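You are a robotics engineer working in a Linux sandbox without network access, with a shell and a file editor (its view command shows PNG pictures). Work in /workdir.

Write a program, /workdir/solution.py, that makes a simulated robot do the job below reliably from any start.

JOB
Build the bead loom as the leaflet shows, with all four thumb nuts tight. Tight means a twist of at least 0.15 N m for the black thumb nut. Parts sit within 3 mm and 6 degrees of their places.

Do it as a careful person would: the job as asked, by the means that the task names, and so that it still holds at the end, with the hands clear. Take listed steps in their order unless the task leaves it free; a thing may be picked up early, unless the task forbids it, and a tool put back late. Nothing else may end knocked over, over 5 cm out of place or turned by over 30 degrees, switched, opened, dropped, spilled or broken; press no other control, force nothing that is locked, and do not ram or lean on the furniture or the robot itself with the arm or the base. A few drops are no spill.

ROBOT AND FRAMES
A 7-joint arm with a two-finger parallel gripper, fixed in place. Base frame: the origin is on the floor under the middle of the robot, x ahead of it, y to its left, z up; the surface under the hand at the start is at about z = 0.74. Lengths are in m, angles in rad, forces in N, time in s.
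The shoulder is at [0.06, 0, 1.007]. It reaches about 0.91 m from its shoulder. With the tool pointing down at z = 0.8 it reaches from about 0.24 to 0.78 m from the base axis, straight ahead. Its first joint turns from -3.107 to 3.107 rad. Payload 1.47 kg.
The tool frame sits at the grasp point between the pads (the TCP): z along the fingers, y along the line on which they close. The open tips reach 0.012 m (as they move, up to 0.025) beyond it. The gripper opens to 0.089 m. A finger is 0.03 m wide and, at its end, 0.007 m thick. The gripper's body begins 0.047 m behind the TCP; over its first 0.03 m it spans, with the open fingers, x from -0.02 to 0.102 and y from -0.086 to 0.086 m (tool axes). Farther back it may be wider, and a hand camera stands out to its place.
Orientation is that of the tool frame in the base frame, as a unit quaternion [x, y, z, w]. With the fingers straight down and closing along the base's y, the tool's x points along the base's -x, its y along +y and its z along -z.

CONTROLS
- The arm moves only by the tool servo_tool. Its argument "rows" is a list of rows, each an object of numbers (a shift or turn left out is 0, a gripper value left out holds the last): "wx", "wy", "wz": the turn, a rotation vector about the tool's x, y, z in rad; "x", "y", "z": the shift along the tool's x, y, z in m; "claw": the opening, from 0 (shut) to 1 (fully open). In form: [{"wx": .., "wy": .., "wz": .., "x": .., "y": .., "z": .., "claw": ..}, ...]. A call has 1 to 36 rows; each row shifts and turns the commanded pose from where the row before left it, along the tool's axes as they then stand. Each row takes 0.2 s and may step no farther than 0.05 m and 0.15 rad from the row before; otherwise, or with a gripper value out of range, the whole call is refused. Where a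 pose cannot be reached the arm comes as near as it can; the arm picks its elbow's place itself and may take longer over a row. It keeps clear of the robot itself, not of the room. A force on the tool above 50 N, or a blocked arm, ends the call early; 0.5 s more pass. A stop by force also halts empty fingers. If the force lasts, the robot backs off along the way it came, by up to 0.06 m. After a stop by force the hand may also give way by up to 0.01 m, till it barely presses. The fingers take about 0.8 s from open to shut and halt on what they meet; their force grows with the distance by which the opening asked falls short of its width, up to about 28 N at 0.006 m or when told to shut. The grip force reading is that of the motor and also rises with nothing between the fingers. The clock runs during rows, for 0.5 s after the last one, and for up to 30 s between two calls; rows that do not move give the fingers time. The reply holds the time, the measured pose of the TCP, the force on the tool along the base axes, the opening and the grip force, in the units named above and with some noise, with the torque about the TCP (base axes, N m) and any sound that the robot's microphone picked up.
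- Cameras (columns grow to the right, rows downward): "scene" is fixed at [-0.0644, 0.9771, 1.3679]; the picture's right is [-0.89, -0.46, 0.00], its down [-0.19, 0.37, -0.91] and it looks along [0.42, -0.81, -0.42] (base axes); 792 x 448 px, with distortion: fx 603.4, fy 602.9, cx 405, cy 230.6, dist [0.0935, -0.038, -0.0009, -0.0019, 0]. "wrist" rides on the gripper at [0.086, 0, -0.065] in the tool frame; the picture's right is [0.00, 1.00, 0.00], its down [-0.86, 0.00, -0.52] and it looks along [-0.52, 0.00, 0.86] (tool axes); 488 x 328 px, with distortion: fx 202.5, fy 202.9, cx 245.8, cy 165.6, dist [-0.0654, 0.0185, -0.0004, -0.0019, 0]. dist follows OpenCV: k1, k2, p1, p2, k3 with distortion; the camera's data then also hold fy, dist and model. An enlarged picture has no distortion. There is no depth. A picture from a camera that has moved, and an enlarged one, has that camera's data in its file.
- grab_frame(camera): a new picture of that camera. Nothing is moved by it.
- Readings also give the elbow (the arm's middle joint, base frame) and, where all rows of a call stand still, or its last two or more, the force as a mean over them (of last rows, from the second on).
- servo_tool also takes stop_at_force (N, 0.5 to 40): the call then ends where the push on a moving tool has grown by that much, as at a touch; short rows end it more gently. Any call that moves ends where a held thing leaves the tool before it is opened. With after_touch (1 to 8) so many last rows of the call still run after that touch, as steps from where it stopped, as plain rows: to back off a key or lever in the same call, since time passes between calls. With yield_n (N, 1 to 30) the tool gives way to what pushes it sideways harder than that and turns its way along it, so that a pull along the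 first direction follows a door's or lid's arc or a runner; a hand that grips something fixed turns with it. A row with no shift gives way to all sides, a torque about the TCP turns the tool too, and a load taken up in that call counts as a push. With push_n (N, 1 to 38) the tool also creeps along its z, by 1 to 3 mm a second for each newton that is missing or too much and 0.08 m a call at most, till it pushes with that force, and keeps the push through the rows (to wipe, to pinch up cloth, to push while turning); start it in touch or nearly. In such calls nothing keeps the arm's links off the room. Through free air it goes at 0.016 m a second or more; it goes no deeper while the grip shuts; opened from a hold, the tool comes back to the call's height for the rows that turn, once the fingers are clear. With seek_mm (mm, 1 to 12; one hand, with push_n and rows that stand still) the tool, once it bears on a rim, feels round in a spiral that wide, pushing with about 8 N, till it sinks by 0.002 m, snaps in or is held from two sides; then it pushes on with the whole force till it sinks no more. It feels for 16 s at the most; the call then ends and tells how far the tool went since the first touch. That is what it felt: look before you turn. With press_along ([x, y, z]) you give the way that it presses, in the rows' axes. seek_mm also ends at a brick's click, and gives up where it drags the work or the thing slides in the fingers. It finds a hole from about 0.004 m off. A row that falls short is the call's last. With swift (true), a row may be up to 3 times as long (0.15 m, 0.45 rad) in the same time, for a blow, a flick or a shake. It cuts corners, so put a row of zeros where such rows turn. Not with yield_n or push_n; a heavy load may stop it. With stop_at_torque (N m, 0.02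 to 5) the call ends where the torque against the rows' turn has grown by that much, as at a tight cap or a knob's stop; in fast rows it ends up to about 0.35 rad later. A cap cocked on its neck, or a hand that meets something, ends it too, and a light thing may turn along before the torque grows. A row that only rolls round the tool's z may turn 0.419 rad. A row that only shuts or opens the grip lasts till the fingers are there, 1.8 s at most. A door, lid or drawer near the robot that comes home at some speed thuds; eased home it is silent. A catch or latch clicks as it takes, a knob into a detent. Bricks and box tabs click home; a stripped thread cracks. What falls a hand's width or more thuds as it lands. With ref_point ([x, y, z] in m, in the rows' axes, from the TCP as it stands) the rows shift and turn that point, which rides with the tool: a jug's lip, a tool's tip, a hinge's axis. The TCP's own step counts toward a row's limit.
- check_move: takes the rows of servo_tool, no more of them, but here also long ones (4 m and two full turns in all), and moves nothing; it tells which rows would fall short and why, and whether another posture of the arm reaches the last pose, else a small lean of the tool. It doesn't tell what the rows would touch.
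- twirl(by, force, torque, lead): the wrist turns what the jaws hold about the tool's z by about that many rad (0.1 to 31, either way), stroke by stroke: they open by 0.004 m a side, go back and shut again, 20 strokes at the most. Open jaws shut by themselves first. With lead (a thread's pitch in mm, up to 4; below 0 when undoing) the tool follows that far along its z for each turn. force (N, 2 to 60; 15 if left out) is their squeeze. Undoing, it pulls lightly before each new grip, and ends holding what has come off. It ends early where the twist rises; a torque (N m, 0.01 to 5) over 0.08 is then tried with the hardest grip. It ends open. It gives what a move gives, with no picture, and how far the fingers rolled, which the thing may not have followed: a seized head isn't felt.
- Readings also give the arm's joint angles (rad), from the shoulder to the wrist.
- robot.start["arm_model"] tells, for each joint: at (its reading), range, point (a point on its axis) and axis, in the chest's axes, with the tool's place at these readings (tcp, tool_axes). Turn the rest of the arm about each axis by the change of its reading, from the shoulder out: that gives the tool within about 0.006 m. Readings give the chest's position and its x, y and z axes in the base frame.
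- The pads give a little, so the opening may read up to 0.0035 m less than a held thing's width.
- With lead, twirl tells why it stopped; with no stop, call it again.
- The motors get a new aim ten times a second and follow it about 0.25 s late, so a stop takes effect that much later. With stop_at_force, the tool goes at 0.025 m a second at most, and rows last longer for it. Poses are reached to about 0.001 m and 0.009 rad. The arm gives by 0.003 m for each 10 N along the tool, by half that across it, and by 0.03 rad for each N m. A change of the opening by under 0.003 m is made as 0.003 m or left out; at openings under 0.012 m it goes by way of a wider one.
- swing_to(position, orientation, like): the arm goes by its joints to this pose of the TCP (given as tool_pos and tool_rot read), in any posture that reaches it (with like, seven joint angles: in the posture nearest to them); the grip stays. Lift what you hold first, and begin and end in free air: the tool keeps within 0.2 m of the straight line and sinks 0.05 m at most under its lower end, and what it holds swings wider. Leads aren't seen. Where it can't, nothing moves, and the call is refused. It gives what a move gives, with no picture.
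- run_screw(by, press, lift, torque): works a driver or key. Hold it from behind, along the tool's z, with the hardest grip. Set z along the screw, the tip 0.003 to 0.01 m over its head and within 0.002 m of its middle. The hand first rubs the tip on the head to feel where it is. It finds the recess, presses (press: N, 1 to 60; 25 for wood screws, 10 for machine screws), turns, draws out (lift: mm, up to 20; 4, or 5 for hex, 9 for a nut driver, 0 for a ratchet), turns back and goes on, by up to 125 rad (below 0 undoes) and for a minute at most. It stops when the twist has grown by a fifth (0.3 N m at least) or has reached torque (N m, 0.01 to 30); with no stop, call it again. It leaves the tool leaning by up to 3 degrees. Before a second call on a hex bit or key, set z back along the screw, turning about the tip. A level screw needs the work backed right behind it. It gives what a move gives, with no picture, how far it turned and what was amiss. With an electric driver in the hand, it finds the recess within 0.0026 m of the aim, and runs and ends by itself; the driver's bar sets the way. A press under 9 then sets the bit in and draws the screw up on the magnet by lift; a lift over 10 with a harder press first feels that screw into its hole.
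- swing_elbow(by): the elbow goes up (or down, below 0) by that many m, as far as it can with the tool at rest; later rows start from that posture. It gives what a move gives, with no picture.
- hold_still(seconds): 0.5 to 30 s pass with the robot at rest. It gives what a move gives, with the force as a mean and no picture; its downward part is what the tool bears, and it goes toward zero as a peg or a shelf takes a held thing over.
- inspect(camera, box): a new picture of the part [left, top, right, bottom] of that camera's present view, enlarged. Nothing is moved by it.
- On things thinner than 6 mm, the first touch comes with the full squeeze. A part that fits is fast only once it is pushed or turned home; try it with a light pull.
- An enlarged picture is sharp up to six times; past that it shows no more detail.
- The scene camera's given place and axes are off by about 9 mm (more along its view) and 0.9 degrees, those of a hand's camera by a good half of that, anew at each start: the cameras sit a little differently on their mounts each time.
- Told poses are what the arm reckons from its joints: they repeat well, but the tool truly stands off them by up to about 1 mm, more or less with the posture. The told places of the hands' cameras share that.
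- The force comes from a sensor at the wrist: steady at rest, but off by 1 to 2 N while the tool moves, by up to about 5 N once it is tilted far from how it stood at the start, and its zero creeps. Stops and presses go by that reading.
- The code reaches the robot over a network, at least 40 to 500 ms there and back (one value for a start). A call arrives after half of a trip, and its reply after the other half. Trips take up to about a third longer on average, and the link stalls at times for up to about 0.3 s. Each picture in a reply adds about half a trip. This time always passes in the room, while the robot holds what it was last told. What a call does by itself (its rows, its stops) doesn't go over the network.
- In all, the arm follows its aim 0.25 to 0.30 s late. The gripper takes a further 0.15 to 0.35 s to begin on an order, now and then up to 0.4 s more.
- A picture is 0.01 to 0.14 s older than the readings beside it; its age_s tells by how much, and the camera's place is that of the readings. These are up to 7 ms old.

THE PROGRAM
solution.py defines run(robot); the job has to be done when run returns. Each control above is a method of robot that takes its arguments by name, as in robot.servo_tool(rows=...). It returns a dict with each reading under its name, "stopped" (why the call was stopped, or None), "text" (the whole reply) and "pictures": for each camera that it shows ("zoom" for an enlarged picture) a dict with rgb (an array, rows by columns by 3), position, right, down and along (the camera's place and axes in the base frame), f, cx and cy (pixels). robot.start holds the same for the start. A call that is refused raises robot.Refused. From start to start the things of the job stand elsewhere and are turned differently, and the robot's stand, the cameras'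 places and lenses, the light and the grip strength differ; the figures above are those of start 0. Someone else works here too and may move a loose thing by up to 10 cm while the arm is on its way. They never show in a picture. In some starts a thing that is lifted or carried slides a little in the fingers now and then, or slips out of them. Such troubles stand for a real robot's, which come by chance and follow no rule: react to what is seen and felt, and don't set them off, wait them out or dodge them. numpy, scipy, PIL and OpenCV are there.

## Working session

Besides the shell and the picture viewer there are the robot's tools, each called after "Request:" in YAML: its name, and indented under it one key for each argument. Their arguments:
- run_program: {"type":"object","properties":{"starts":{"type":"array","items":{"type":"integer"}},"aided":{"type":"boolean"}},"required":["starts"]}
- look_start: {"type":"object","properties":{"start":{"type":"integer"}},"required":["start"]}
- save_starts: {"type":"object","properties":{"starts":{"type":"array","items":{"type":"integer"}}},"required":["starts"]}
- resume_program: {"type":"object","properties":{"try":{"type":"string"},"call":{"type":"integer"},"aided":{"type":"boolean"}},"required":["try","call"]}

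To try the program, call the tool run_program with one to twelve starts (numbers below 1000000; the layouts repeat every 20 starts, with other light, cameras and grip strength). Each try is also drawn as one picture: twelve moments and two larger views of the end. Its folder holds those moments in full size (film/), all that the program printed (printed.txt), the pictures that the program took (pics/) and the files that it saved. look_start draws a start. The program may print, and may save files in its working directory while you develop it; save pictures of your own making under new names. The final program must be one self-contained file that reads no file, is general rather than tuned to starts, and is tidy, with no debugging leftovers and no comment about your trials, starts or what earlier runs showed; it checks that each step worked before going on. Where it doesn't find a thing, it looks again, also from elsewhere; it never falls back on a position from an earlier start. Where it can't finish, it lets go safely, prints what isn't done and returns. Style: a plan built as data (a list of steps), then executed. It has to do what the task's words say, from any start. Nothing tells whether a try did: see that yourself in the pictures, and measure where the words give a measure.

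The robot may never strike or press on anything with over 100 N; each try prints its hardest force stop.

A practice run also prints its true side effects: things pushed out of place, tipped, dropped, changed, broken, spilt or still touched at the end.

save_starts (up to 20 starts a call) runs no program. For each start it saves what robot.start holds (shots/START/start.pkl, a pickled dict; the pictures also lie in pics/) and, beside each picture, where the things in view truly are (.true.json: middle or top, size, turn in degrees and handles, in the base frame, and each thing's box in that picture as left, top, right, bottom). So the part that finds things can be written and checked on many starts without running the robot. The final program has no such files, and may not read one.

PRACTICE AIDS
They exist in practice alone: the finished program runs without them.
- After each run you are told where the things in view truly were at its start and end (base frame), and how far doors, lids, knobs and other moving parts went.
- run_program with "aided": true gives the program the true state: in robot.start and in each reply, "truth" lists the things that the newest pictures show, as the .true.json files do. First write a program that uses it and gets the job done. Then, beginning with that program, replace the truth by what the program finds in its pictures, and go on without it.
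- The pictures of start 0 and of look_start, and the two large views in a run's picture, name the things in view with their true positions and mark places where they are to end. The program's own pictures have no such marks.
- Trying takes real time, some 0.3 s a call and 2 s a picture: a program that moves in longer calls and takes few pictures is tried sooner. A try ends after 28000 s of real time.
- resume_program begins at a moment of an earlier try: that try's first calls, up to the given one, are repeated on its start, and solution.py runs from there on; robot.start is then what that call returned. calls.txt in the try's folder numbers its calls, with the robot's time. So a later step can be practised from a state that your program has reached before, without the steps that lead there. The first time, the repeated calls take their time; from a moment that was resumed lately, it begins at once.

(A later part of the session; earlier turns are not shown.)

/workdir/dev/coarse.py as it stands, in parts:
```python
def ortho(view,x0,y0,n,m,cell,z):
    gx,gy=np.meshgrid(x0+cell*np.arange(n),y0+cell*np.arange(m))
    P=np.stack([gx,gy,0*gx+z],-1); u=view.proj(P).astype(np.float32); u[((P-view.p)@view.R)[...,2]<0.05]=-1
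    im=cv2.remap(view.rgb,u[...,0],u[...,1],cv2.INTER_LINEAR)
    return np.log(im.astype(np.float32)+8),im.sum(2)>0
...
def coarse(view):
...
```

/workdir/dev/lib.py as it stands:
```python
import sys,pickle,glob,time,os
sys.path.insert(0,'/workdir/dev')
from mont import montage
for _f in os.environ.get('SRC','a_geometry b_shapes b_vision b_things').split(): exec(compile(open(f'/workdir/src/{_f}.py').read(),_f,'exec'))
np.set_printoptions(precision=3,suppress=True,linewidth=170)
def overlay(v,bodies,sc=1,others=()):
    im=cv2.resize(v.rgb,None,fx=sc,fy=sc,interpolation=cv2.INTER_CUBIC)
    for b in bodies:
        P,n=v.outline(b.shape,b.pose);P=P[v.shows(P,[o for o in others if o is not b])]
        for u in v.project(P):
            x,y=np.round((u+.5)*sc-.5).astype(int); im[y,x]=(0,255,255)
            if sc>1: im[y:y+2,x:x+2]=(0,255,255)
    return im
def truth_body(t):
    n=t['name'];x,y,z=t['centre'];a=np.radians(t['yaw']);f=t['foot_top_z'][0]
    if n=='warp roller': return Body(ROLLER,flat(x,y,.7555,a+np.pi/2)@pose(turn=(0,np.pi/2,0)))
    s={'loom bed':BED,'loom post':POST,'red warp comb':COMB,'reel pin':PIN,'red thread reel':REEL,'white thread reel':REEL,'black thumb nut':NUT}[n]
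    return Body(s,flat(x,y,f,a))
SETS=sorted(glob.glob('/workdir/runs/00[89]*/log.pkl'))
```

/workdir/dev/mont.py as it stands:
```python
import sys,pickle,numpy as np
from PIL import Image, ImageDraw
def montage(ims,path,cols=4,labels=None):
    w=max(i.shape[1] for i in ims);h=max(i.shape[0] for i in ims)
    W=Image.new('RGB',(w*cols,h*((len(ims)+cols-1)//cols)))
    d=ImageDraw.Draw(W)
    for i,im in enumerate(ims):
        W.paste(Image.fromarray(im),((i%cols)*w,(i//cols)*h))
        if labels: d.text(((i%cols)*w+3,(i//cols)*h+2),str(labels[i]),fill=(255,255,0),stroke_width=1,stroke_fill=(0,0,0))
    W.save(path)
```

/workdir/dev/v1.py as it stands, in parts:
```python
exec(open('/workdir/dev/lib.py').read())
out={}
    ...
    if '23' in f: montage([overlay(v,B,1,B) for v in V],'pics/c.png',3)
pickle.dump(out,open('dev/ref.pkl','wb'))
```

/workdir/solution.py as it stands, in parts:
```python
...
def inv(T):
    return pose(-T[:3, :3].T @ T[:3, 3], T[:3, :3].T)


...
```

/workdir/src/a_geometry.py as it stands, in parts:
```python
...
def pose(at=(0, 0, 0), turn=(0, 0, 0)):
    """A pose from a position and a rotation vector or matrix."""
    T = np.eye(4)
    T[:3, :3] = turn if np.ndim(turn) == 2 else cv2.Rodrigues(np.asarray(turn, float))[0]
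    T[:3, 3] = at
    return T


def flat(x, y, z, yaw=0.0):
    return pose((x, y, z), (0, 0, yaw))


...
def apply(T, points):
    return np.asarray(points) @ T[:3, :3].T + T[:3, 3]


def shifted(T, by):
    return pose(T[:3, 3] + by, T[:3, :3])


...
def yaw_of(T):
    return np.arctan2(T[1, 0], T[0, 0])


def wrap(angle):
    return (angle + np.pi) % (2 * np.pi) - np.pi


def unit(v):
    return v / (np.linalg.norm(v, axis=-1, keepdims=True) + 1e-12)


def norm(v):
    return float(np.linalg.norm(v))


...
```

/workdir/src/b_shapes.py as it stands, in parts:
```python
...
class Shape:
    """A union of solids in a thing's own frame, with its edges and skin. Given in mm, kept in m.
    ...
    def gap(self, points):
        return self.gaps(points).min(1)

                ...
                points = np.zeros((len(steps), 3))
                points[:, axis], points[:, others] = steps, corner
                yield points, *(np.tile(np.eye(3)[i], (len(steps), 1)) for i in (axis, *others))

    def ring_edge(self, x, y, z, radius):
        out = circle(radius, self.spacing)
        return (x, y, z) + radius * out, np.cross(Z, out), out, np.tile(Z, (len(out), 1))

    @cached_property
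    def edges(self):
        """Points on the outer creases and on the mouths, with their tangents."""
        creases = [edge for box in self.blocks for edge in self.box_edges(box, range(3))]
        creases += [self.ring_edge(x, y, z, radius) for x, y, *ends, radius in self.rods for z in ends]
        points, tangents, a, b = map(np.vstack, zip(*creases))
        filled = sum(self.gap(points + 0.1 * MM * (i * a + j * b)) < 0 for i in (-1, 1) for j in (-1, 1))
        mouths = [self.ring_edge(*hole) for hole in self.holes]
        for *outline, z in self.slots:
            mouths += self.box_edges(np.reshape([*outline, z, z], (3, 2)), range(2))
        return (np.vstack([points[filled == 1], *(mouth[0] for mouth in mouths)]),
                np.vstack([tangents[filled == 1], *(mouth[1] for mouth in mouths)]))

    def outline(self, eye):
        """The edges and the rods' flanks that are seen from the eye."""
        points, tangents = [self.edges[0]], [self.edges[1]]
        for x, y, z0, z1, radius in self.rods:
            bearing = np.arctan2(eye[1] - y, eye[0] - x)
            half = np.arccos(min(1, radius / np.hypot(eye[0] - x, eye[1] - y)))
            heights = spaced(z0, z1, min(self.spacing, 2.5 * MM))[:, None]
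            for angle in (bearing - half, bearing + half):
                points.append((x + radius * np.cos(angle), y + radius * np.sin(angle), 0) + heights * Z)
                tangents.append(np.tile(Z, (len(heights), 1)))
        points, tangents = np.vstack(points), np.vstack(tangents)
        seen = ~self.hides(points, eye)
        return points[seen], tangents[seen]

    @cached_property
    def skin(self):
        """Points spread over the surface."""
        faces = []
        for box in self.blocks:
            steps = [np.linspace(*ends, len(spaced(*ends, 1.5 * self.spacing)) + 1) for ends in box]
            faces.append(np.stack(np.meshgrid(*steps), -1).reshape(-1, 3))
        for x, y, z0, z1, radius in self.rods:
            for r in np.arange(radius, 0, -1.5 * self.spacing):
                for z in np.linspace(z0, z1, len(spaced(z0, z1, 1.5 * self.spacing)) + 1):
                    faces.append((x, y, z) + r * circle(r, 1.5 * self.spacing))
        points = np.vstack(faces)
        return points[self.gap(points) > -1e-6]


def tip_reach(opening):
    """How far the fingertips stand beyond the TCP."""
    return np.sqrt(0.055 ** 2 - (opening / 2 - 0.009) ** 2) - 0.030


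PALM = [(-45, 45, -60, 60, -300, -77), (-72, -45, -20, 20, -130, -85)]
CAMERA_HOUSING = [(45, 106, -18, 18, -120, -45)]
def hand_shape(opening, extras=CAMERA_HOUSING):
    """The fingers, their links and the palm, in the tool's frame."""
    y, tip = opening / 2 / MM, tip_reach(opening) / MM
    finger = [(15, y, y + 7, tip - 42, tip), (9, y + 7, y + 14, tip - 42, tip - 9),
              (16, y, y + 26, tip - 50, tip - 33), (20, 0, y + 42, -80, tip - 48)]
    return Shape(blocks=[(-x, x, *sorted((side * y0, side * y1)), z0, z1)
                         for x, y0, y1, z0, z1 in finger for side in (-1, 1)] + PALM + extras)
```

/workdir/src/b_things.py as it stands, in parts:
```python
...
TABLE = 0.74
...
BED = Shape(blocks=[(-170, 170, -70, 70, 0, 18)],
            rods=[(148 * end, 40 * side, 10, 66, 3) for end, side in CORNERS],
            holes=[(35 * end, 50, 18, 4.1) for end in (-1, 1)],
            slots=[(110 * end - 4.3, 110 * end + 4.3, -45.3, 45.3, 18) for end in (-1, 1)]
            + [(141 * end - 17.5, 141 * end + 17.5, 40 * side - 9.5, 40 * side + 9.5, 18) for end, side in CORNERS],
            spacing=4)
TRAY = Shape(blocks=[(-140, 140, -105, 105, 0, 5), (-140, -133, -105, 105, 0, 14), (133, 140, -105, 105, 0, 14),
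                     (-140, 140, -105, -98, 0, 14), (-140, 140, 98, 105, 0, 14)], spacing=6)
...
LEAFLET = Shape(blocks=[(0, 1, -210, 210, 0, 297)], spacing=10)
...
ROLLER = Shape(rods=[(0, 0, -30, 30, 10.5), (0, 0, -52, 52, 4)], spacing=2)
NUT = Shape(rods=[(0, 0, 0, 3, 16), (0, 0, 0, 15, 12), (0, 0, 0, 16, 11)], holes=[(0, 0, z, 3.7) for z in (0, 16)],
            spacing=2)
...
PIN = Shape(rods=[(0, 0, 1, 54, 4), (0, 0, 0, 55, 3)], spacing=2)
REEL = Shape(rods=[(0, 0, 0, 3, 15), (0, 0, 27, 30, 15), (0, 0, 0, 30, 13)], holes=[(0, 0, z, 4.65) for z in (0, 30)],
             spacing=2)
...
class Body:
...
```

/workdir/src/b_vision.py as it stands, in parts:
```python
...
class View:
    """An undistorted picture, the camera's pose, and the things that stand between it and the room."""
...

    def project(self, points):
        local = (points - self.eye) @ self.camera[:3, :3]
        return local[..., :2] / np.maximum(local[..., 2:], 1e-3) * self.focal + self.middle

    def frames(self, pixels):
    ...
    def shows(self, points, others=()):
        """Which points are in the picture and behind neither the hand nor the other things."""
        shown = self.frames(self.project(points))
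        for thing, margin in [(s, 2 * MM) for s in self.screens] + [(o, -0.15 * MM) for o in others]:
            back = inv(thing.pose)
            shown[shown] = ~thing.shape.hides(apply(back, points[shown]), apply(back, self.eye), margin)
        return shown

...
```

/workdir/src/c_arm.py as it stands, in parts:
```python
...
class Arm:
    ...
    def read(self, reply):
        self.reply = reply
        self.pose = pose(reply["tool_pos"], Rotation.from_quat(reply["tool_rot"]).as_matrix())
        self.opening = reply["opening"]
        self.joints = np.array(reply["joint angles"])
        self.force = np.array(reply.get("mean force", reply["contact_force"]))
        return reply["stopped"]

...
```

View /workdir/pics/c.png

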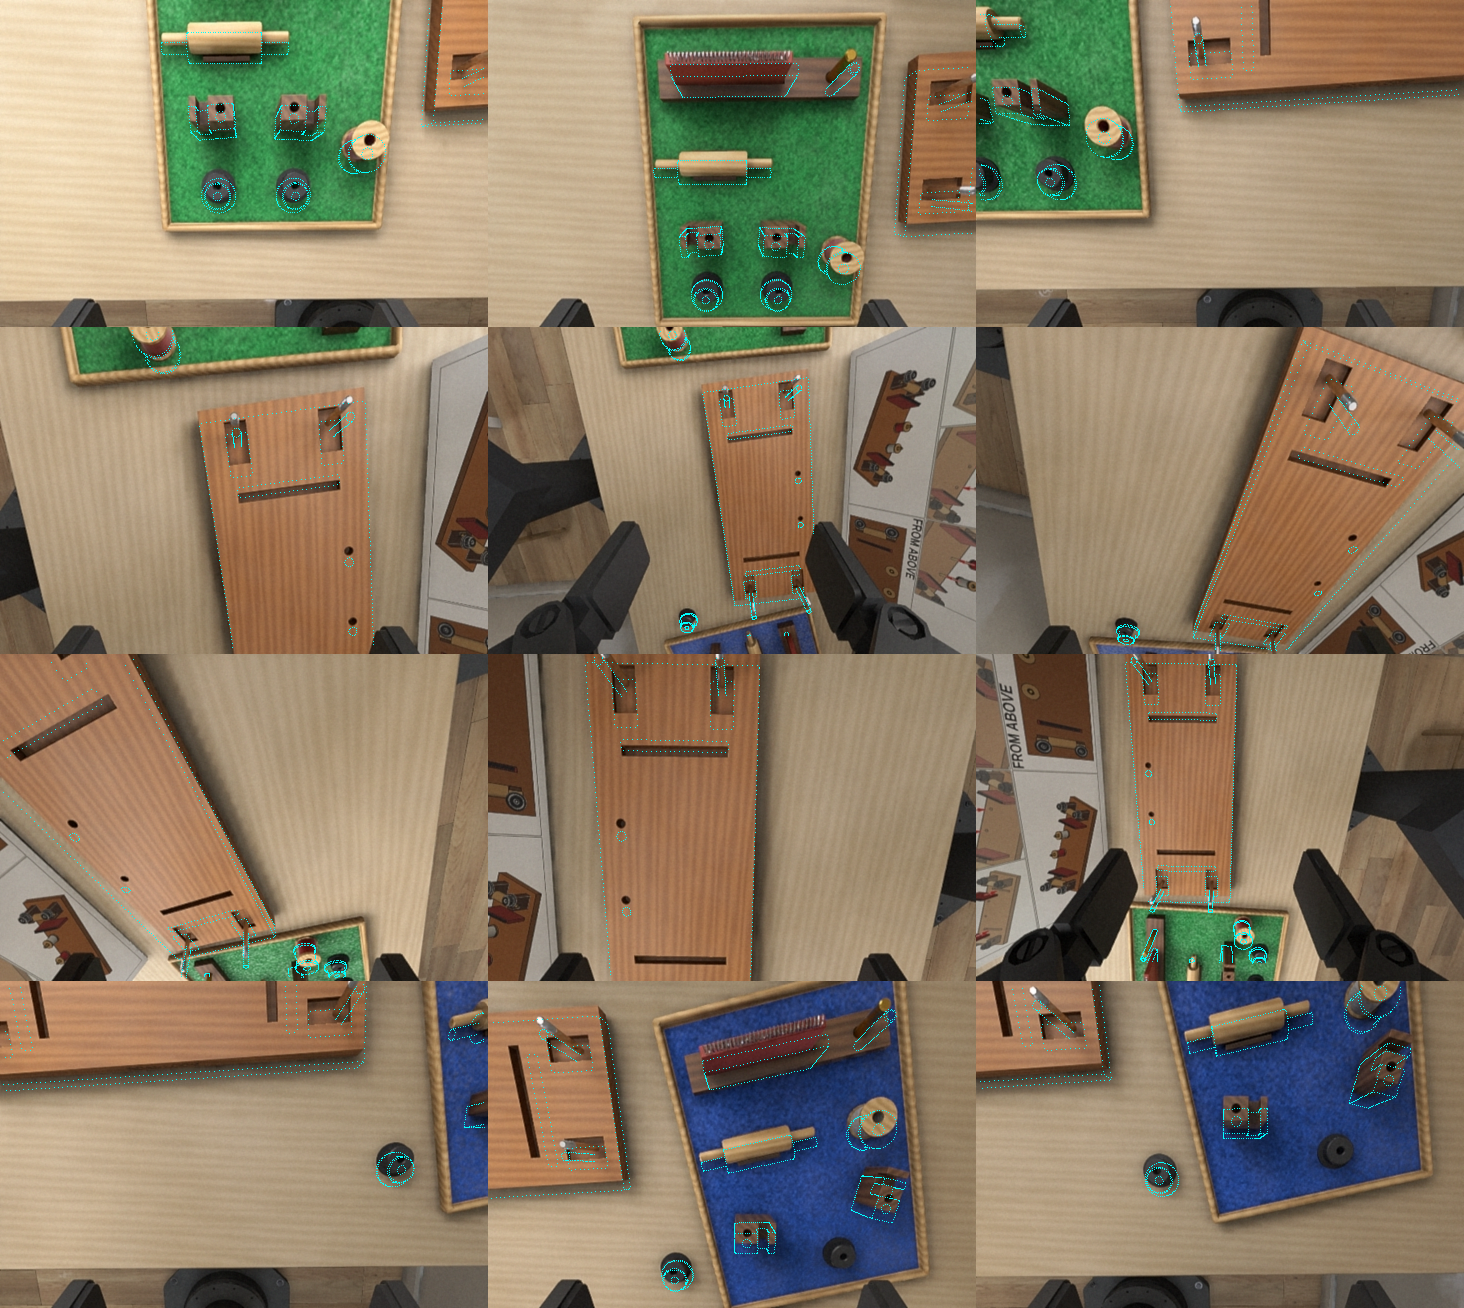

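```bash
cd /workdir; cat > dev/v2.py <<'EOF'
exec(open('/workdir/dev/lib.py').read())
ref=pickle.load(open('dev/ref.pkl','rb'))
from collections import defaultdict
S=defaultdict(list);ims=[]
for f in SETS:
    if 'start23' in f: continue
    d=pickle.load(open(f,'rb'));L=[l for l in d['log'] if l['tag']=='s'];m,P=ref[f]
    V=[View(l['pic'],m,screens=[Body(hand_shape(l['opening'],[]),l['T'])]) for l in L]
    B=[truth_body(t) for t in L[0]['truth']]
    for b,(n,T) in zip(B,P): b.pose=T
    ims+=[V[0].rgb[::2,::2],V[4].rgb[::2,::2],V[-2].rgb[::2,::2]]
    per=defaultdict(list)
    for v in V:
        for b,(n,T) in zip(B,P):
            sk=b.shape.skin; p=apply(T,sk); ok=v.shows(p,B)
            parts={n:ok}
            if b.shape is REEL: parts={'reeltop':ok&(sk[:,2]>.0299)&(np.hypot(sk[:,0],sk[:,1])>.006),n:ok&(abs(sk[:,2]-.015)<.01)}
            for k,o in parts.items():
                if o.sum()>8:
                    u=v.project(p[o]).round().astype(int); c=np.median(v.rgb[u[:,1],u[:,0]].astype(float),0); per[k].append(c)
    def feat(c): l=np.log(np.array(c)+8); return np.c_[l[:,0]-l[:,1],l[:,2]-l[:,1],l.mean(1)]
    print(f[14:-8].ljust(12),' '.join(k.split()[-1][:4]+str(np.round(np.median(feat(per[k]),0)*100).astype(int)).replace('  ',' ') for k in sorted(per)))
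    for k in per: S[k].append(feat(per[k]))
for k in S:
    a=np.vstack(S[k]);print(k.ljust(20),len(a),np.median(a,0),a.std(0),np.percentile(a,[2,98],axis=0).T.ravel())
montage([np.ascontiguousarray(i) for i in ims],'pics/c.png',6)
EOF
python dev/v2.py
```

```text
008_start12  nut[ -5 -20 394] bed[ 39 -39 463] post[ 31 -37 396] reel[ 57 -35 415] comb[ 72 -40 400] pin[ 46 -42 398] reel[ 18 -37 524] roll[ 21 -37 455] reel[ 10 -19 468]
008_start17  nut[-10 -21 406] bed[ 42 -41 474] post[ 18 -30 418] reel[ 47 -29 423] comb[ 51 -25 415] pin[ 34 -28 429] reel[ 26 -37 512] roll[ 26 -30 473] reel[ 17 -12 464]
008_start2   nut[-23 -17 378] bed[ 28 -39 466] post[ 0 -22 409] reel[ 27 -25 417] comb[ 56 -23 386] pin[ 34 -56 392] reel[ 6 -31 520] roll[ 12 -27 463] reel[ 2 -13 466]
008_start7   nut[ -6 -25 396] bed[ 45 -46 457] post[ 25 -40 418] reel[ 59 -29 404] comb[ 82 -29 388] pin[ 47 -53 395] reel[ 29 -42 505] roll[ 26 -37 458] reel[ 17 -17 482]
009_start20  nut[ -7 -14 421] bed[ 39 -38 472] post[ 21 -24 427] reel[ 41 -19 464] comb[ 72 -18 431] pin[ 42 -38 417] reel[ 20 -35 531] roll[ 21 -26 493] reel[ 13 -13 483]
009_start21  nut[ -8 -20 392] bed[ 39 -41 464] post[ 20 -24 406] reel[ 40 -20 424] comb[ 70 -21 399] pin[ 34 -41 403] reel[ 24 -37 495] roll[ 22 -30 468] reel[ 12 -12 468]
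009_start24  nut[-13 -20 380] bed[ 40 -44 455] post[ 20 -33 376] reel[ 32 -33 442] comb[ 72 -33 358] pin[ 38 -51 383] reel[ 21 -37 497] roll[ 21 -25 440] reel[ 10 -11 453]
009_start25  nut[ -9 -19 403] bed[ 36 -43 477] post[ 20 -33 416] reel[ 53 -19 436] comb[ 72 -22 415] pin[ 31 -42 415] reel[ 21 -40 517] roll[ 19 -34 471] reel[ 10 -16 456]
009_start26  nut[ -6 -23 405] bed[ 41 -52 497] post[ 15 -42 403] reel[ 48 -26 442] comb[ 72 -31 396] pin[ 46 -47 392] reel[ 15 -38 533] roll[ 21 -37 475] reel[ 18 -13 420]
009_start28  nut[ 4 -21 439] bed[ 42 -48 492] post[ 18 -44 428] reel[ 53 -35 475] comb[ 66 -37 399] pin[ 38 -47 430] reel[ 8 -38 539] roll[ 28 -33 483] reel[ 20 -8 467]
009_start30  nut[ -2 -16 383] bed[ 44 -51 465] post[ 22 -43 395] reel[ 55 -29 419] comb[ 82 -26 406] pin[ 39 -46 406] reel[ 30 -43 495] roll[ 27 -41 457] reel[ 23 -20 424]
009_start33  nut[ -9 -23 393] bed[ 39 -44 453] post[ 23 -34 418] reel[ 43 -24 435] comb[ 78 -24 434] pin[ 32 -50 406] reel[ 23 -43 497] roll[ 23 -40 477] reel[ 11 -13 456]
009_start35  nut[-15 -21 396] bed[ 35 -40 480] post[ 11 -9 420] reel[ 37 -29 420] comb[ 52 -26 419] pin[ 34 -36 436] reel[ 18 -35 527] roll[ 22 -31 480] reel[ 10 -12 490]
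009_start36  nut[-13 -21 407] bed[ 39 -37 470] post[ 30 -30 404] reel[ 45 -19 420] comb[ 78 -16 407] pin[ 37 -43 409] reel[ 24 -36 515] roll[ 25 -33 464] reel[ 13 -5 445]
009_start39  nut[-18 -18 415] bed[ 35 -38 495] post[ 13  3 424] reel[ 38 -21 446] comb[ 66 -19 435] pin[ 35 -34 431] reel[ 17 -32 533] roll[ 19 -31 487] reel[ 12 -8 486]
loom bed             144 [ 0.393 -0.422  4.705] [0.05  0.058 0.194] [ 0.266  0.463 -0.55  -0.326  4.27   5.044]
loom post            198 [ 0.197 -0.339  4.132] [0.151 0.219 0.269] [-0.134  0.419 -0.536  0.179  3.564  4.738]
warp roller          98 [ 0.213 -0.347  4.693] [0.097 0.113 0.266] [-0.078  0.31  -0.525 -0.127  4.169  5.17 ]
red warp comb        60 [ 0.711 -0.246  4.099] [0.162 0.107 0.272] [ 0.304  0.936 -0.428 -0.033  3.422  4.491]
reel pin             55 [ 0.389 -0.447  4.075] [0.089 0.197 0.27 ] [ 0.203  0.54  -0.932 -0.18   3.709  4.66 ]
reeltop              83 [ 0.23  -0.377  5.116] [0.072 0.041 0.198] [ 0.03   0.306 -0.453 -0.303  4.744  5.395]
red thread reel      63 [ 0.455 -0.253  4.329] [0.174 0.079 0.33 ] [ 0.21   0.885 -0.435 -0.14   3.57   4.992]
black thumb nut      139 [-0.085 -0.204  3.998] [0.103 0.157 0.271] [-0.277  0.151 -0.328  0.19   3.511  4.59 ]
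white thread reel    32 [ 0.126 -0.127  4.66 ] [0.059 0.061 0.235] [ 0.028  0.258 -0.267 -0.041  4.083  4.927]
```

View /workdir/pics/c.png

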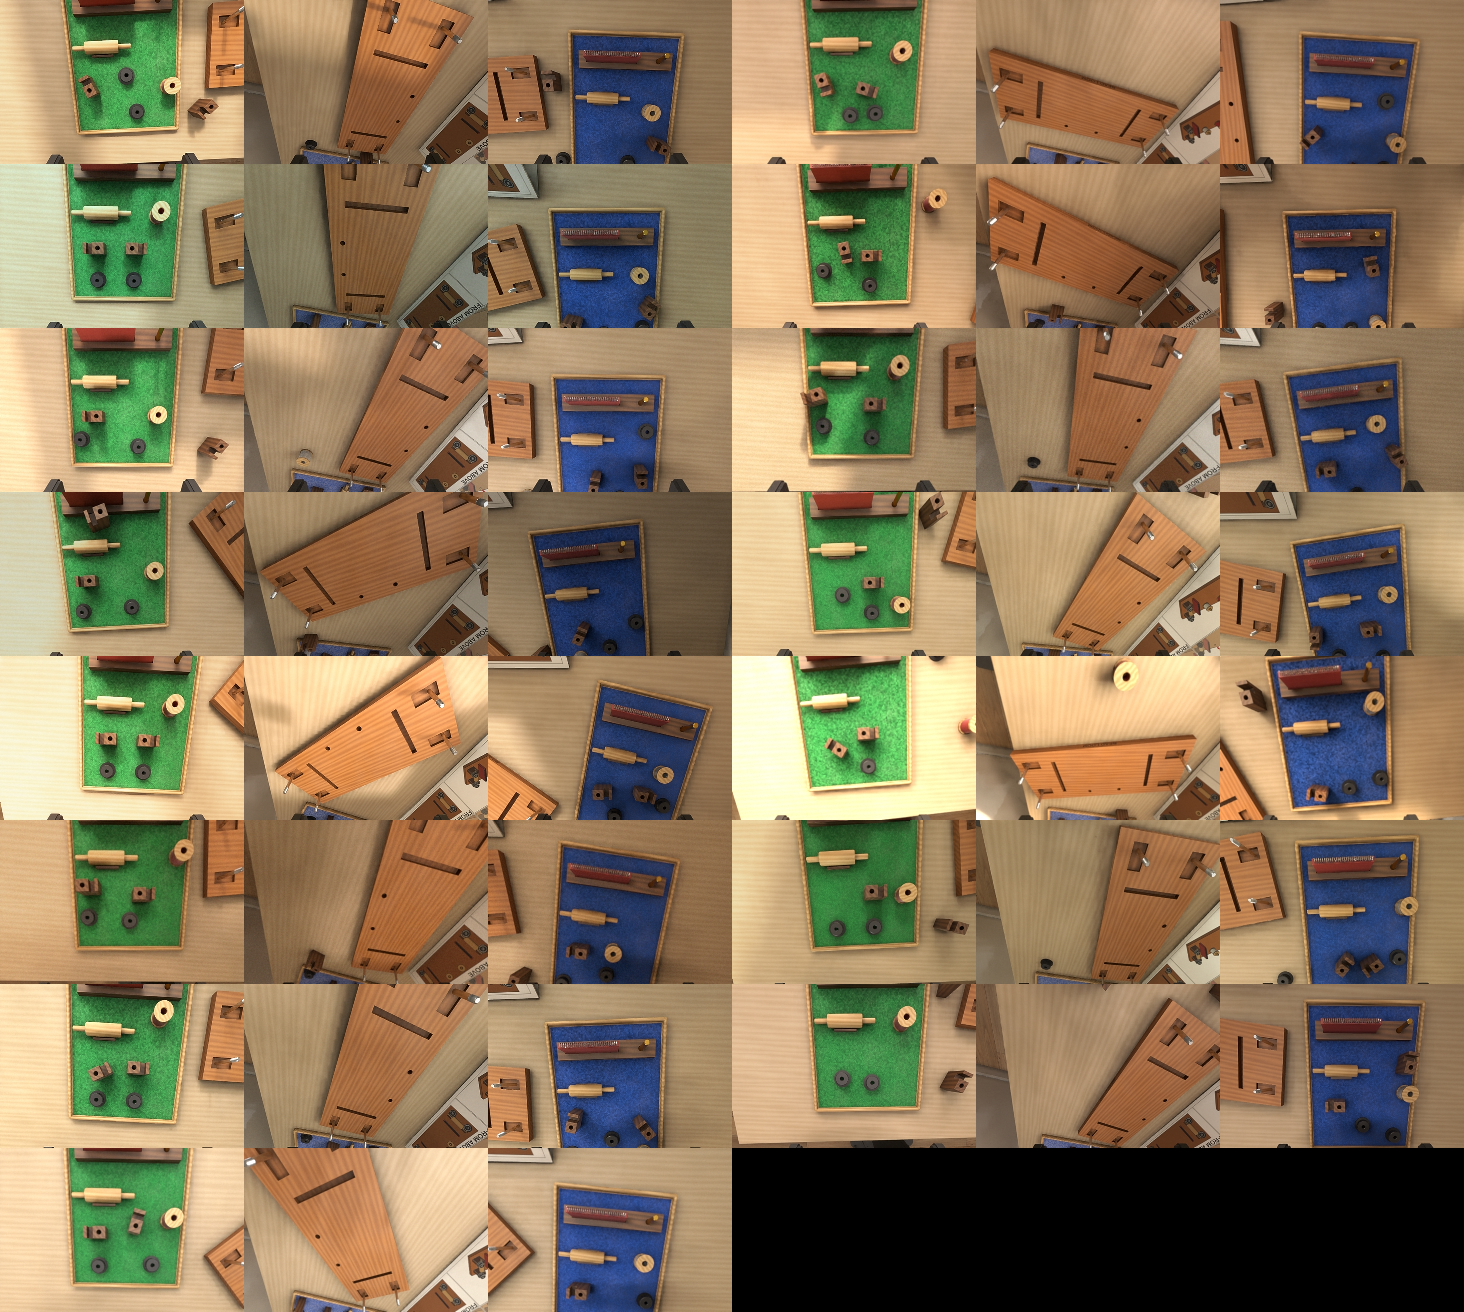

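```bash
cd /workdir; python - <<'EOF'
s=open('src/b_vision.py').read()
s=s.replace('''    def project(self, points):
        local = (points - self.eye) @ self.camera[:3, :3]
        return local[..., :2] / np.maximum(local[..., 2:], 1e-3) * self.focal + self.middle
''','''    @cached_property
    def hue(self):
        """Red and blue over green, as logarithms."""
        logs = 2 * np.log(self.image)
        return logs[..., [0, 2]] - logs[..., 1:2]

    @cached_property
    def edginess(self):
        """For each of eight directions, how clear an edge lies across it near each pixel (0 to 1)."""
        smooth = cv2.GaussianBlur(self.image, (0, 0), 0.7)
        dy, dx = np.gradient(smooth, axis=(0, 1)) / np.linalg.norm(smooth, axis=2, keepdims=True)
        a, b = (cv2.GaussianBlur(square.sum(2), (0, 0), 1.2) for square in (dx * dx - dy * dy, 2 * dx * dy))
        power = np.hypot(a, b) + 1e-9
        maps = [np.maximum(a * np.cos(turn) + b * np.sin(turn), 0) / power for turn in np.arange(8) * np.pi / 4]
        return np.array([cv2.dilate(m ** 2 * power / (power + 0.015 ** 2), np.ones((3, 3))) for m in maps])

    def project(self, points):
        local = (points - self.eye) @ self.camera[:3, :3]
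        return local[..., :2] / np.maximum(local[..., 2:], 1e-3) * self.focal + self.middle

    def pixels(self, points):
        """The rows and columns of these points, kept within the picture."""
        pixels = np.clip(self.project(points) + 0.5, 0, self.size - 1).astype(int)
        return pixels[..., 1], pixels[..., 0]
''')
s+='''

def thinned(count, most):
    return np.linspace(0, count - 1, min(count, most)).astype(int)


def likeness(kind, T, views, shifts=np.zeros((1, 3))):
    """How well the views show this kind of thing at T, moved by each of the shifts (0 to 1)."""
    edges, hues = [], []
    for view in views:
        points, normals = view.outline(kind.shape, T)
        chosen = thinned(len(points), 70)
        points, normals = points[chosen], normals[chosen]
        shown = view.shows(points)
        if shown.mean() < 0.5:
            continue
        direction = np.round(np.arctan2(normals[:, 1], normals[:, 0]) * 8 / np.pi).astype(int) % 8
        edges.append(view.edginess[direction[shown, None], *view.pixels(points[shown, None] + shifts)])
        hue = view.hue[view.pixels(apply(T, kind.shape.core)[:, None] + shifts)]
        hues.append(np.exp(-0.5 * ((hue - kind.hue) ** 2).sum(-1) / 0.25 ** 2))
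    if not edges:
        return np.zeros(len(shifts))
    return np.vstack(edges).mean(0) * (0.4 + 0.6 * np.vstack(hues).mean(0))


def grid(radius, step):
    steps = np.arange(-round(radius / step), round(radius / step) + 1) * step
    return np.array([(x, y, 0) for x in steps for y in steps])


def scan(kind, stances, spot, views, step):
    """The best of the stances within six steps of the spot, and its likeness."""
    shifts, best = grid(6 * step, step), (0.0, shifted(stances[0], spot))
    for stance in stances:
        scores = likeness(kind, shifted(stance, spot), views, shifts)
        if scores.max() > best[0]:
            best = scores.max(), shifted(stance, spot + shifts[scores.argmax()])
    return best
'''
open('src/b_vision.py','w').write(s)
s=open('src/b_shapes.py').read()
s=s.replace('''        return points[self.gap(points) > -1e-6]
''','''        return points[self.gap(points) > -1e-6]

    @cached_property
    def core(self):
        """A few points inside the first solid."""
        x, y, z0, z1, radius = self.rods[0] if len(self.rods) else np.zeros(5)
        box = self.blocks[0] if len(self.blocks) else [(x - radius, x + radius), (y - radius, y + radius), (z0, z1)]
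        return np.array(list(itertools.product(*(np.linspace(*ends, 5)[1:4] for ends in box))))
''')
open('src/b_shapes.py','w').write(s)
s=open('src/b_things.py').read()
s=s.replace("NUT = Shape(rods=[(0, 0, 0, 3, 16), (0, 0, 0, 15, 12),","NUT = Shape(rods=[(0, 0, 0, 15, 12), (0, 0, 0, 3, 16),").replace("rods=[(0, 0, 0, 3, 15), (0, 0, 27, 30, 15), (0, 0, 0, 30, 13)]","rods=[(0, 0, 0, 30, 13), (0, 0, 0, 3, 15), (0, 0, 27, 30, 15)]")
open('src/b_things.py','w').write(s)
EOF
cat >> dev/lib.py <<'EOF'
def undist(pic):
    K=np.array([[pic['f'],0,pic['cx']],[0,pic['fy'],pic['cy']],[0,0,1]]); K2=K.copy(); K2[1,1]=pic['f']
    return dict(pic,rgb=cv2.undistort(pic['rgb'],K,np.array(pic['dist']),None,K2))
EOF
cat > dev/v3.py <<'EOF'
exec(open('/workdir/dev/lib.py').read())
import json
from types import SimpleNamespace as NS
ims=[]
def yaws(n,full=2*np.pi): return [flat(0,0,0,a) for a in np.arange(n)*full/n]
def best(kind,stances,spots,v,step):
    return max((scan(kind,stances,s,[v],step) for s in spots),key=lambda r:r[0])
for k in range(20):
    t0=time.time()
    st=pickle.load(open(f'shots/{k}/start.pkl','rb'));v=View(undist(st['pictures']['scene']))
    tr=json.load(open(glob.glob(f'shots/{k}/pics/*scene*.true.json')[0]))['things']
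    spots=[p+[0,0,TABLE] for p in grid(1.0,.13) if .3<norm(p)<.85 and p[0]>-.15]
    g=best(NS(shape=TRAY,hue=(-.5,-.5)),yaws(24,np.pi),spots,v,.01)
    b=best(NS(shape=TRAY,hue=(-.15,.4)),yaws(24,np.pi),spots,v,.01)
    mid=(g[1][:3,3]+b[1][:3,3])/2;u=b[1][:3,3]-g[1][:3,3];side=np.arctan2(u[0],-u[1])
    bed=best(NS(shape=BED,hue=(.5,-.55)),yaws(48,np.pi),mid+grid(.1,.1),v,.008)
    lf=best(NS(shape=LEAFLET,hue=(.08,-.1)),[flat(0,0,0,side+a)@pose(turn=(0,np.pi/6,0)) for a in np.arange(-.3,.31,.05)],mid+.17*unit(np.cross(Z,u))+grid(.1,.1),v,.008)
    cs=[t['centre'] for t in tr if 'comb' in t['name']]
    print(k,'trays %.2f %.2f bed %.2f leaf %.2f'%(g[0],b[0],bed[0],lf[0]),'comb dist',[round(min(norm(T[:2,3]-c[:2]) for c in cs),3) for T in(g[1],b[1])],'bed err',(bed[1][:2,3]-tr[0]['centre'][:2]),np.degrees(wrap(2*(yaw_of(bed[1])-np.radians(tr[0]['yaw'])))/2).round(1),'leaf',apply(inv(flat(*mid,side)),lf[1][:3,3])[:2],round(wrap(yaw_of(lf[1])-side),2),round(time.time()-t0,1))
    ims.append(cv2.resize(overlay(v,[Body(TRAY,g[1]),Body(TRAY,b[1]),Body(BED,bed[1]),Body(LEAFLET,lf[1])],2),None,fx=.3,fy=.3,interpolation=cv2.INTER_AREA))
montage(ims,'pics/c.png',4)
EOF
python dev/v3.py
```

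```text
0 trays 0.46 0.45 bed 0.55 leaf 0.68 comb dist [0.113, 0.118] bed err [-0.018  0.036] 4.0 leaf [0.186 0.032] 0.1 4.7
1 trays 0.48 0.55 bed 0.45 leaf 0.66 comb dist [0.096, 0.107] bed err [ 0.039 -0.013] 0.5 leaf [0.195 0.048] -0.1 4.3
2 trays 0.50 0.44 bed 0.65 leaf 0.59 comb dist [0.096, 0.089] bed err [ 0.013 -0.001] 1.0 leaf [0.176 0.017] -0.1 3.9
3 trays 0.55 0.51 bed 0.53 leaf 0.70 comb dist [0.09, 0.083] bed err [0.005 0.008] 0.8 leaf [ 0.181 -0.023] 0.0 4.6
4 trays 0.38 0.38 bed 0.19 leaf 0.29 comb dist [0.101, 0.941] bed err [-0.036 -0.258] -22.2 leaf [0.218 0.142] -0.25 5.1
5 trays 0.46 0.54 bed 0.47 leaf 0.64 comb dist [0.109, 0.108] bed err [-0.006 -0.004] -2.0 leaf [ 0.187 -0.028] 0.05 4.8
6 trays 0.42 0.40 bed 0.48 leaf 0.77 comb dist [0.101, 0.1] bed err [-0.011  0.008] 1.5 leaf [ 0.193 -0.023] 0.0 4.6
7 trays 0.37 0.43 bed 0.57 leaf 0.55 comb dist [0.091, 0.097] bed err [ 0.02  -0.009] 2.5 leaf [ 0.198 -0.005] 0.0 4.2
8 trays 0.47 0.41 bed 0.58 leaf 0.72 comb dist [0.08, 0.09] bed err [0.004 0.018] -2.0 leaf [ 0.199 -0.004] 0.05 4.0
9 trays 0.52 0.45 bed 0.52 leaf 0.77 comb dist [0.082, 0.09] bed err [-0.011  0.023] 0.0 leaf [0.198 0.018] 0.1 4.1
10 trays 0.45 0.45 bed 0.57 leaf 0.80 comb dist [0.11, 0.105] bed err [-0.007 -0.009] 1.5 leaf [0.179 0.052] 0.0 4.6
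11 trays 0.57 0.48 bed 0.56 leaf 0.78 comb dist [0.102, 0.094] bed err [ 0.008 -0.027] 1.0 leaf [ 0.186 -0.008] -0.05 4.5
12 trays 0.48 0.49 bed 0.56 leaf 0.79 comb dist [0.092, 0.1] bed err [0.002 0.   ] -2.0 leaf [0.198 0.066] 0.05 3.8
13 trays 0.43 0.40 bed 0.57 leaf 0.78 comb dist [0.122, 0.12] bed err [-0.033  0.001] -0.5 leaf [ 0.197 -0.07 ] 0.05 3.6
14 trays 0.42 0.41 bed 0.56 leaf 0.65 comb dist [0.092, 0.097] bed err [ 0.047 -0.012] 0.8 leaf [ 0.207 -0.059] 0.05 4.0
15 trays 0.40 0.47 bed 0.47 leaf 0.74 comb dist [0.109, 0.115] bed err [-0.013  0.022] 1.2 leaf [ 0.186 -0.007] 0.05 4.2
16 trays 0.54 0.56 bed 0.52 leaf 0.70 comb dist [0.08, 0.092] bed err [ 0.026 -0.048] 1.5 leaf [ 0.222 -0.017] -0.05 4.3
17 trays 0.37 0.45 bed 0.58 leaf 0.68 comb dist [0.09, 0.087] bed err [ 0.001 -0.004] 2.0 leaf [ 0.196 -0.067] 0.05 4.1
18 trays 0.50 0.47 bed 0.61 leaf 0.70 comb dist [0.075, 0.066] bed err [0.025 0.017] -0.3 leaf [0.204 0.01 ] -0.05 4.4
19 trays 0.48 0.56 bed 0.58 leaf 0.75 comb dist [0.094, 0.096] bed err [ 0.012 -0.002] -0.5 leaf [ 0.208 -0.036] -0.05 4.3
```

```bash
cd /workdir; cat > dev/v4.py <<'EOF'
exec(open('/workdir/dev/lib.py').read())
exec(open('/workdir/dev/coarse.py').read().replace('view.proj','view.project').replace('view.p)','view.eye)').replace('view.R','view.camera[:3,:3]'))
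import json
for k in range(20):
    st=pickle.load(open(f'shots/{k}/start.pkl','rb'));v=View(undist(st['pictures']['scene']));o=coarse(v)
    print(k,[np.median(v.hue[v.pixels(apply(flat(*o[n][:2],.745,o[n][2]),TRAY.core))],0).round(2).tolist() for n in('green','blue')])
for f in SETS[::2]:
    d=pickle.load(open(f,'rb'));L=[l for l in d['log'] if l['tag']=='s'];o=d['coarse']
    print([np.median((v:=View(L[i]['pic'])).hue[v.pixels(apply(flat(*o[n][:2],.745,o[n][2]),TRAY.core))],0).round(2).tolist() for n,i in(('green',0),('blue',-1))])
EOF
python dev/v4.py
```

```text
0 [[-0.20999999344348907, -0.3499999940395355], [0.009999999776482582, 0.17000000178813934]]
1 [[-0.3499999940395355, -0.3100000023841858], [-0.07999999821186066, 0.20000000298023224]]
2 [[-0.20999999344348907, -0.4000000059604645], [0.029999999329447746, 0.14000000059604645]]
3 [[-0.3400000035762787, -0.25999999046325684], [-0.07999999821186066, 0.20000000298023224]]
4 [[-0.009999999776482582, -0.25], [0.15000000596046448, -0.1899999976158142]]
5 [[-0.3199999928474426, -0.20999999344348907], [-0.10000000149011612, 0.2199999988079071]]
6 [[-0.2800000011920929, -0.3700000047683716], [0.009999999776482582, 0.10000000149011612]]
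7 [[-0.1599999964237213, -0.3100000023841858], [0.029999999329447746, 0.10999999940395355]]
8 [[-0.30000001192092896, -0.4099999964237213], [0.009999999776482582, 0.1599999964237213]]
9 [[-0.25999999046325684, -0.36000001430511475], [-0.009999999776482582, 0.1899999976158142]]
10 [[-0.20000000298023224, -0.3199999928474426], [-0.0, 0.17000000178813934]]
11 [[-0.33000001311302185, -0.3100000023841858], [-0.03999999910593033, 0.25999999046325684]]
12 [[-0.27000001072883606, -0.3199999928474426], [-0.05999999865889549, 0.20000000298023224]]
13 [[-0.28999999165534973, -0.4300000071525574], [0.009999999776482582, 0.10999999940395355]]
14 [[-0.20000000298023224, -0.3100000023841858], [0.029999999329447746, 0.11999999731779099]]
15 [[-0.3100000023841858, -0.27000001072883606], [-0.07999999821186066, 0.20999999344348907]]
16 [[-0.3100000023841858, -0.33000001311302185], [-0.03999999910593033, 0.20999999344348907]]
17 [[-0.23000000417232513, -0.30000001192092896], [-0.009999999776482582, 0.14000000059604645]]
18 [[-0.25999999046325684, -0.3199999928474426], [0.0, 0.17000000178813934]]
19 [[-0.28999999165534973, -0.3499999940395355], [-0.03999999910593033, 0.1899999976158142]]
[[-0.6399999856948853, -0.5600000023841858], [-0.30000001192092896, 0.49000000953674316]]
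[[-0.7099999785423279, -0.5], [-0.3799999952316284, 0.5299999713897705]]
[[-0.6100000143051147, -0.5099999904632568], [-0.20000000298023224, 0.4399999976158142]]
[[-0.7099999785423279, -0.49000000953674316], [-0.05999999865889549, 0.30000001192092896]]
[[-0.6299999952316284, -0.5699999928474426], [-0.3199999928474426, 0.46000000834465027]]
[[-0.6100000143051147, -0.6100000143051147], [-0.25, 0.41999998688697815]]
[[-0.6100000143051147, -0.5699999928474426], [-0.30000001192092896, 0.4399999976158142]]
[[-0.6200000047683716, -0.5400000214576721], [-0.27000001072883606, 0.49000000953674316]]
```

```bash
cd /workdir; sed -i 's/(0.4 + 0.6 \* np.vstack(hues).mean(0))/(0.2 + 0.8 * np.vstack(hues).mean(0))/' src/b_vision.py; sed -i 's/hue=(-.5,-.5)/hue=(-.4,-.42)/; s/hue=(-.15,.4)/hue=(-.1,.28)/; s/hue=(.5,-.55)/hue=(.45,-.48)/' dev/v3.py; python dev/v3.py | cut -c1-100
```

```text
0 trays 0.50 0.53 bed 0.58 leaf 0.67 comb dist [0.113, 0.118] bed err [-0.018  0.036] 4.0 leaf [0.18
1 trays 0.50 0.62 bed 0.51 leaf 0.64 comb dist [0.087, 0.107] bed err [ 0.031 -0.008] 0.5 leaf [0.19
2 trays 0.50 0.50 bed 0.67 leaf 0.57 comb dist [0.096, 0.089] bed err [ 0.013 -0.001] 1.0 leaf [0.21
3 trays 0.64 0.60 bed 0.58 leaf 0.69 comb dist [0.09, 0.083] bed err [0.005 0.008] 0.8 leaf [ 0.181 
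4 trays 0.36 0.42 bed 0.17 leaf 0.28 comb dist [0.101, 0.941] bed err [ 0.028 -0.258] 56.5 leaf [0.2
5 trays 0.49 0.59 bed 0.51 leaf 0.64 comb dist [0.103, 0.101] bed err [ 0.002 -0.007] -2.0 leaf [ 0.
6 trays 0.44 0.46 bed 0.52 leaf 0.78 comb dist [0.095, 0.1] bed err [-0.014  0.008] 1.5 leaf [ 0.187
7 trays 0.37 0.50 bed 0.60 leaf 0.53 comb dist [0.091, 0.097] bed err [ 0.028 -0.009] 2.5 leaf [ 0.2
8 trays 0.51 0.46 bed 0.60 leaf 0.71 comb dist [0.08, 0.09] bed err [0.004 0.018] -2.0 leaf [ 0.199 
9 trays 0.56 0.53 bed 0.56 leaf 0.77 comb dist [0.082, 0.09] bed err [-0.011  0.023] 0.0 leaf [0.198
10 trays 0.45 0.49 bed 0.60 leaf 0.78 comb dist [0.12, 0.105] bed err [-0.012 -0.009] 1.5 leaf [0.18
11 trays 0.67 0.54 bed 0.61 leaf 0.78 comb dist [0.102, 0.094] bed err [ 0.008 -0.027] 1.0 leaf [ 0.
12 trays 0.55 0.57 bed 0.59 leaf 0.77 comb dist [0.092, 0.1] bed err [0.002 0.   ] -2.0 leaf [0.198 
13 trays 0.48 0.45 bed 0.61 leaf 0.78 comb dist [0.108, 0.12] bed err [-0.032 -0.002] -0.5 leaf [ 0.
14 trays 0.45 0.46 bed 0.60 leaf 0.63 comb dist [0.092, 0.097] bed err [ 0.047 -0.012] 0.8 leaf [ 0.
15 trays 0.44 0.52 bed 0.52 leaf 0.71 comb dist [0.099, 0.115] bed err [-0.016  0.019] 1.2 leaf [ 0.
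16 trays 0.64 0.66 bed 0.57 leaf 0.70 comb dist [0.08, 0.092] bed err [ 0.026 -0.048] 1.5 leaf [ 0.2
17 trays 0.41 0.52 bed 0.62 leaf 0.67 comb dist [0.089, 0.087] bed err [ 0.001 -0.007] 2.0 leaf [ 0.
18 trays 0.57 0.55 bed 0.66 leaf 0.69 comb dist [0.075, 0.066] bed err [0.025 0.017] -0.3 leaf [0.20
19 trays 0.53 0.62 bed 0.62 leaf 0.74 comb dist [0.094, 0.096] bed err [ 0.012 -0.002] -0.5 leaf [ 0
```

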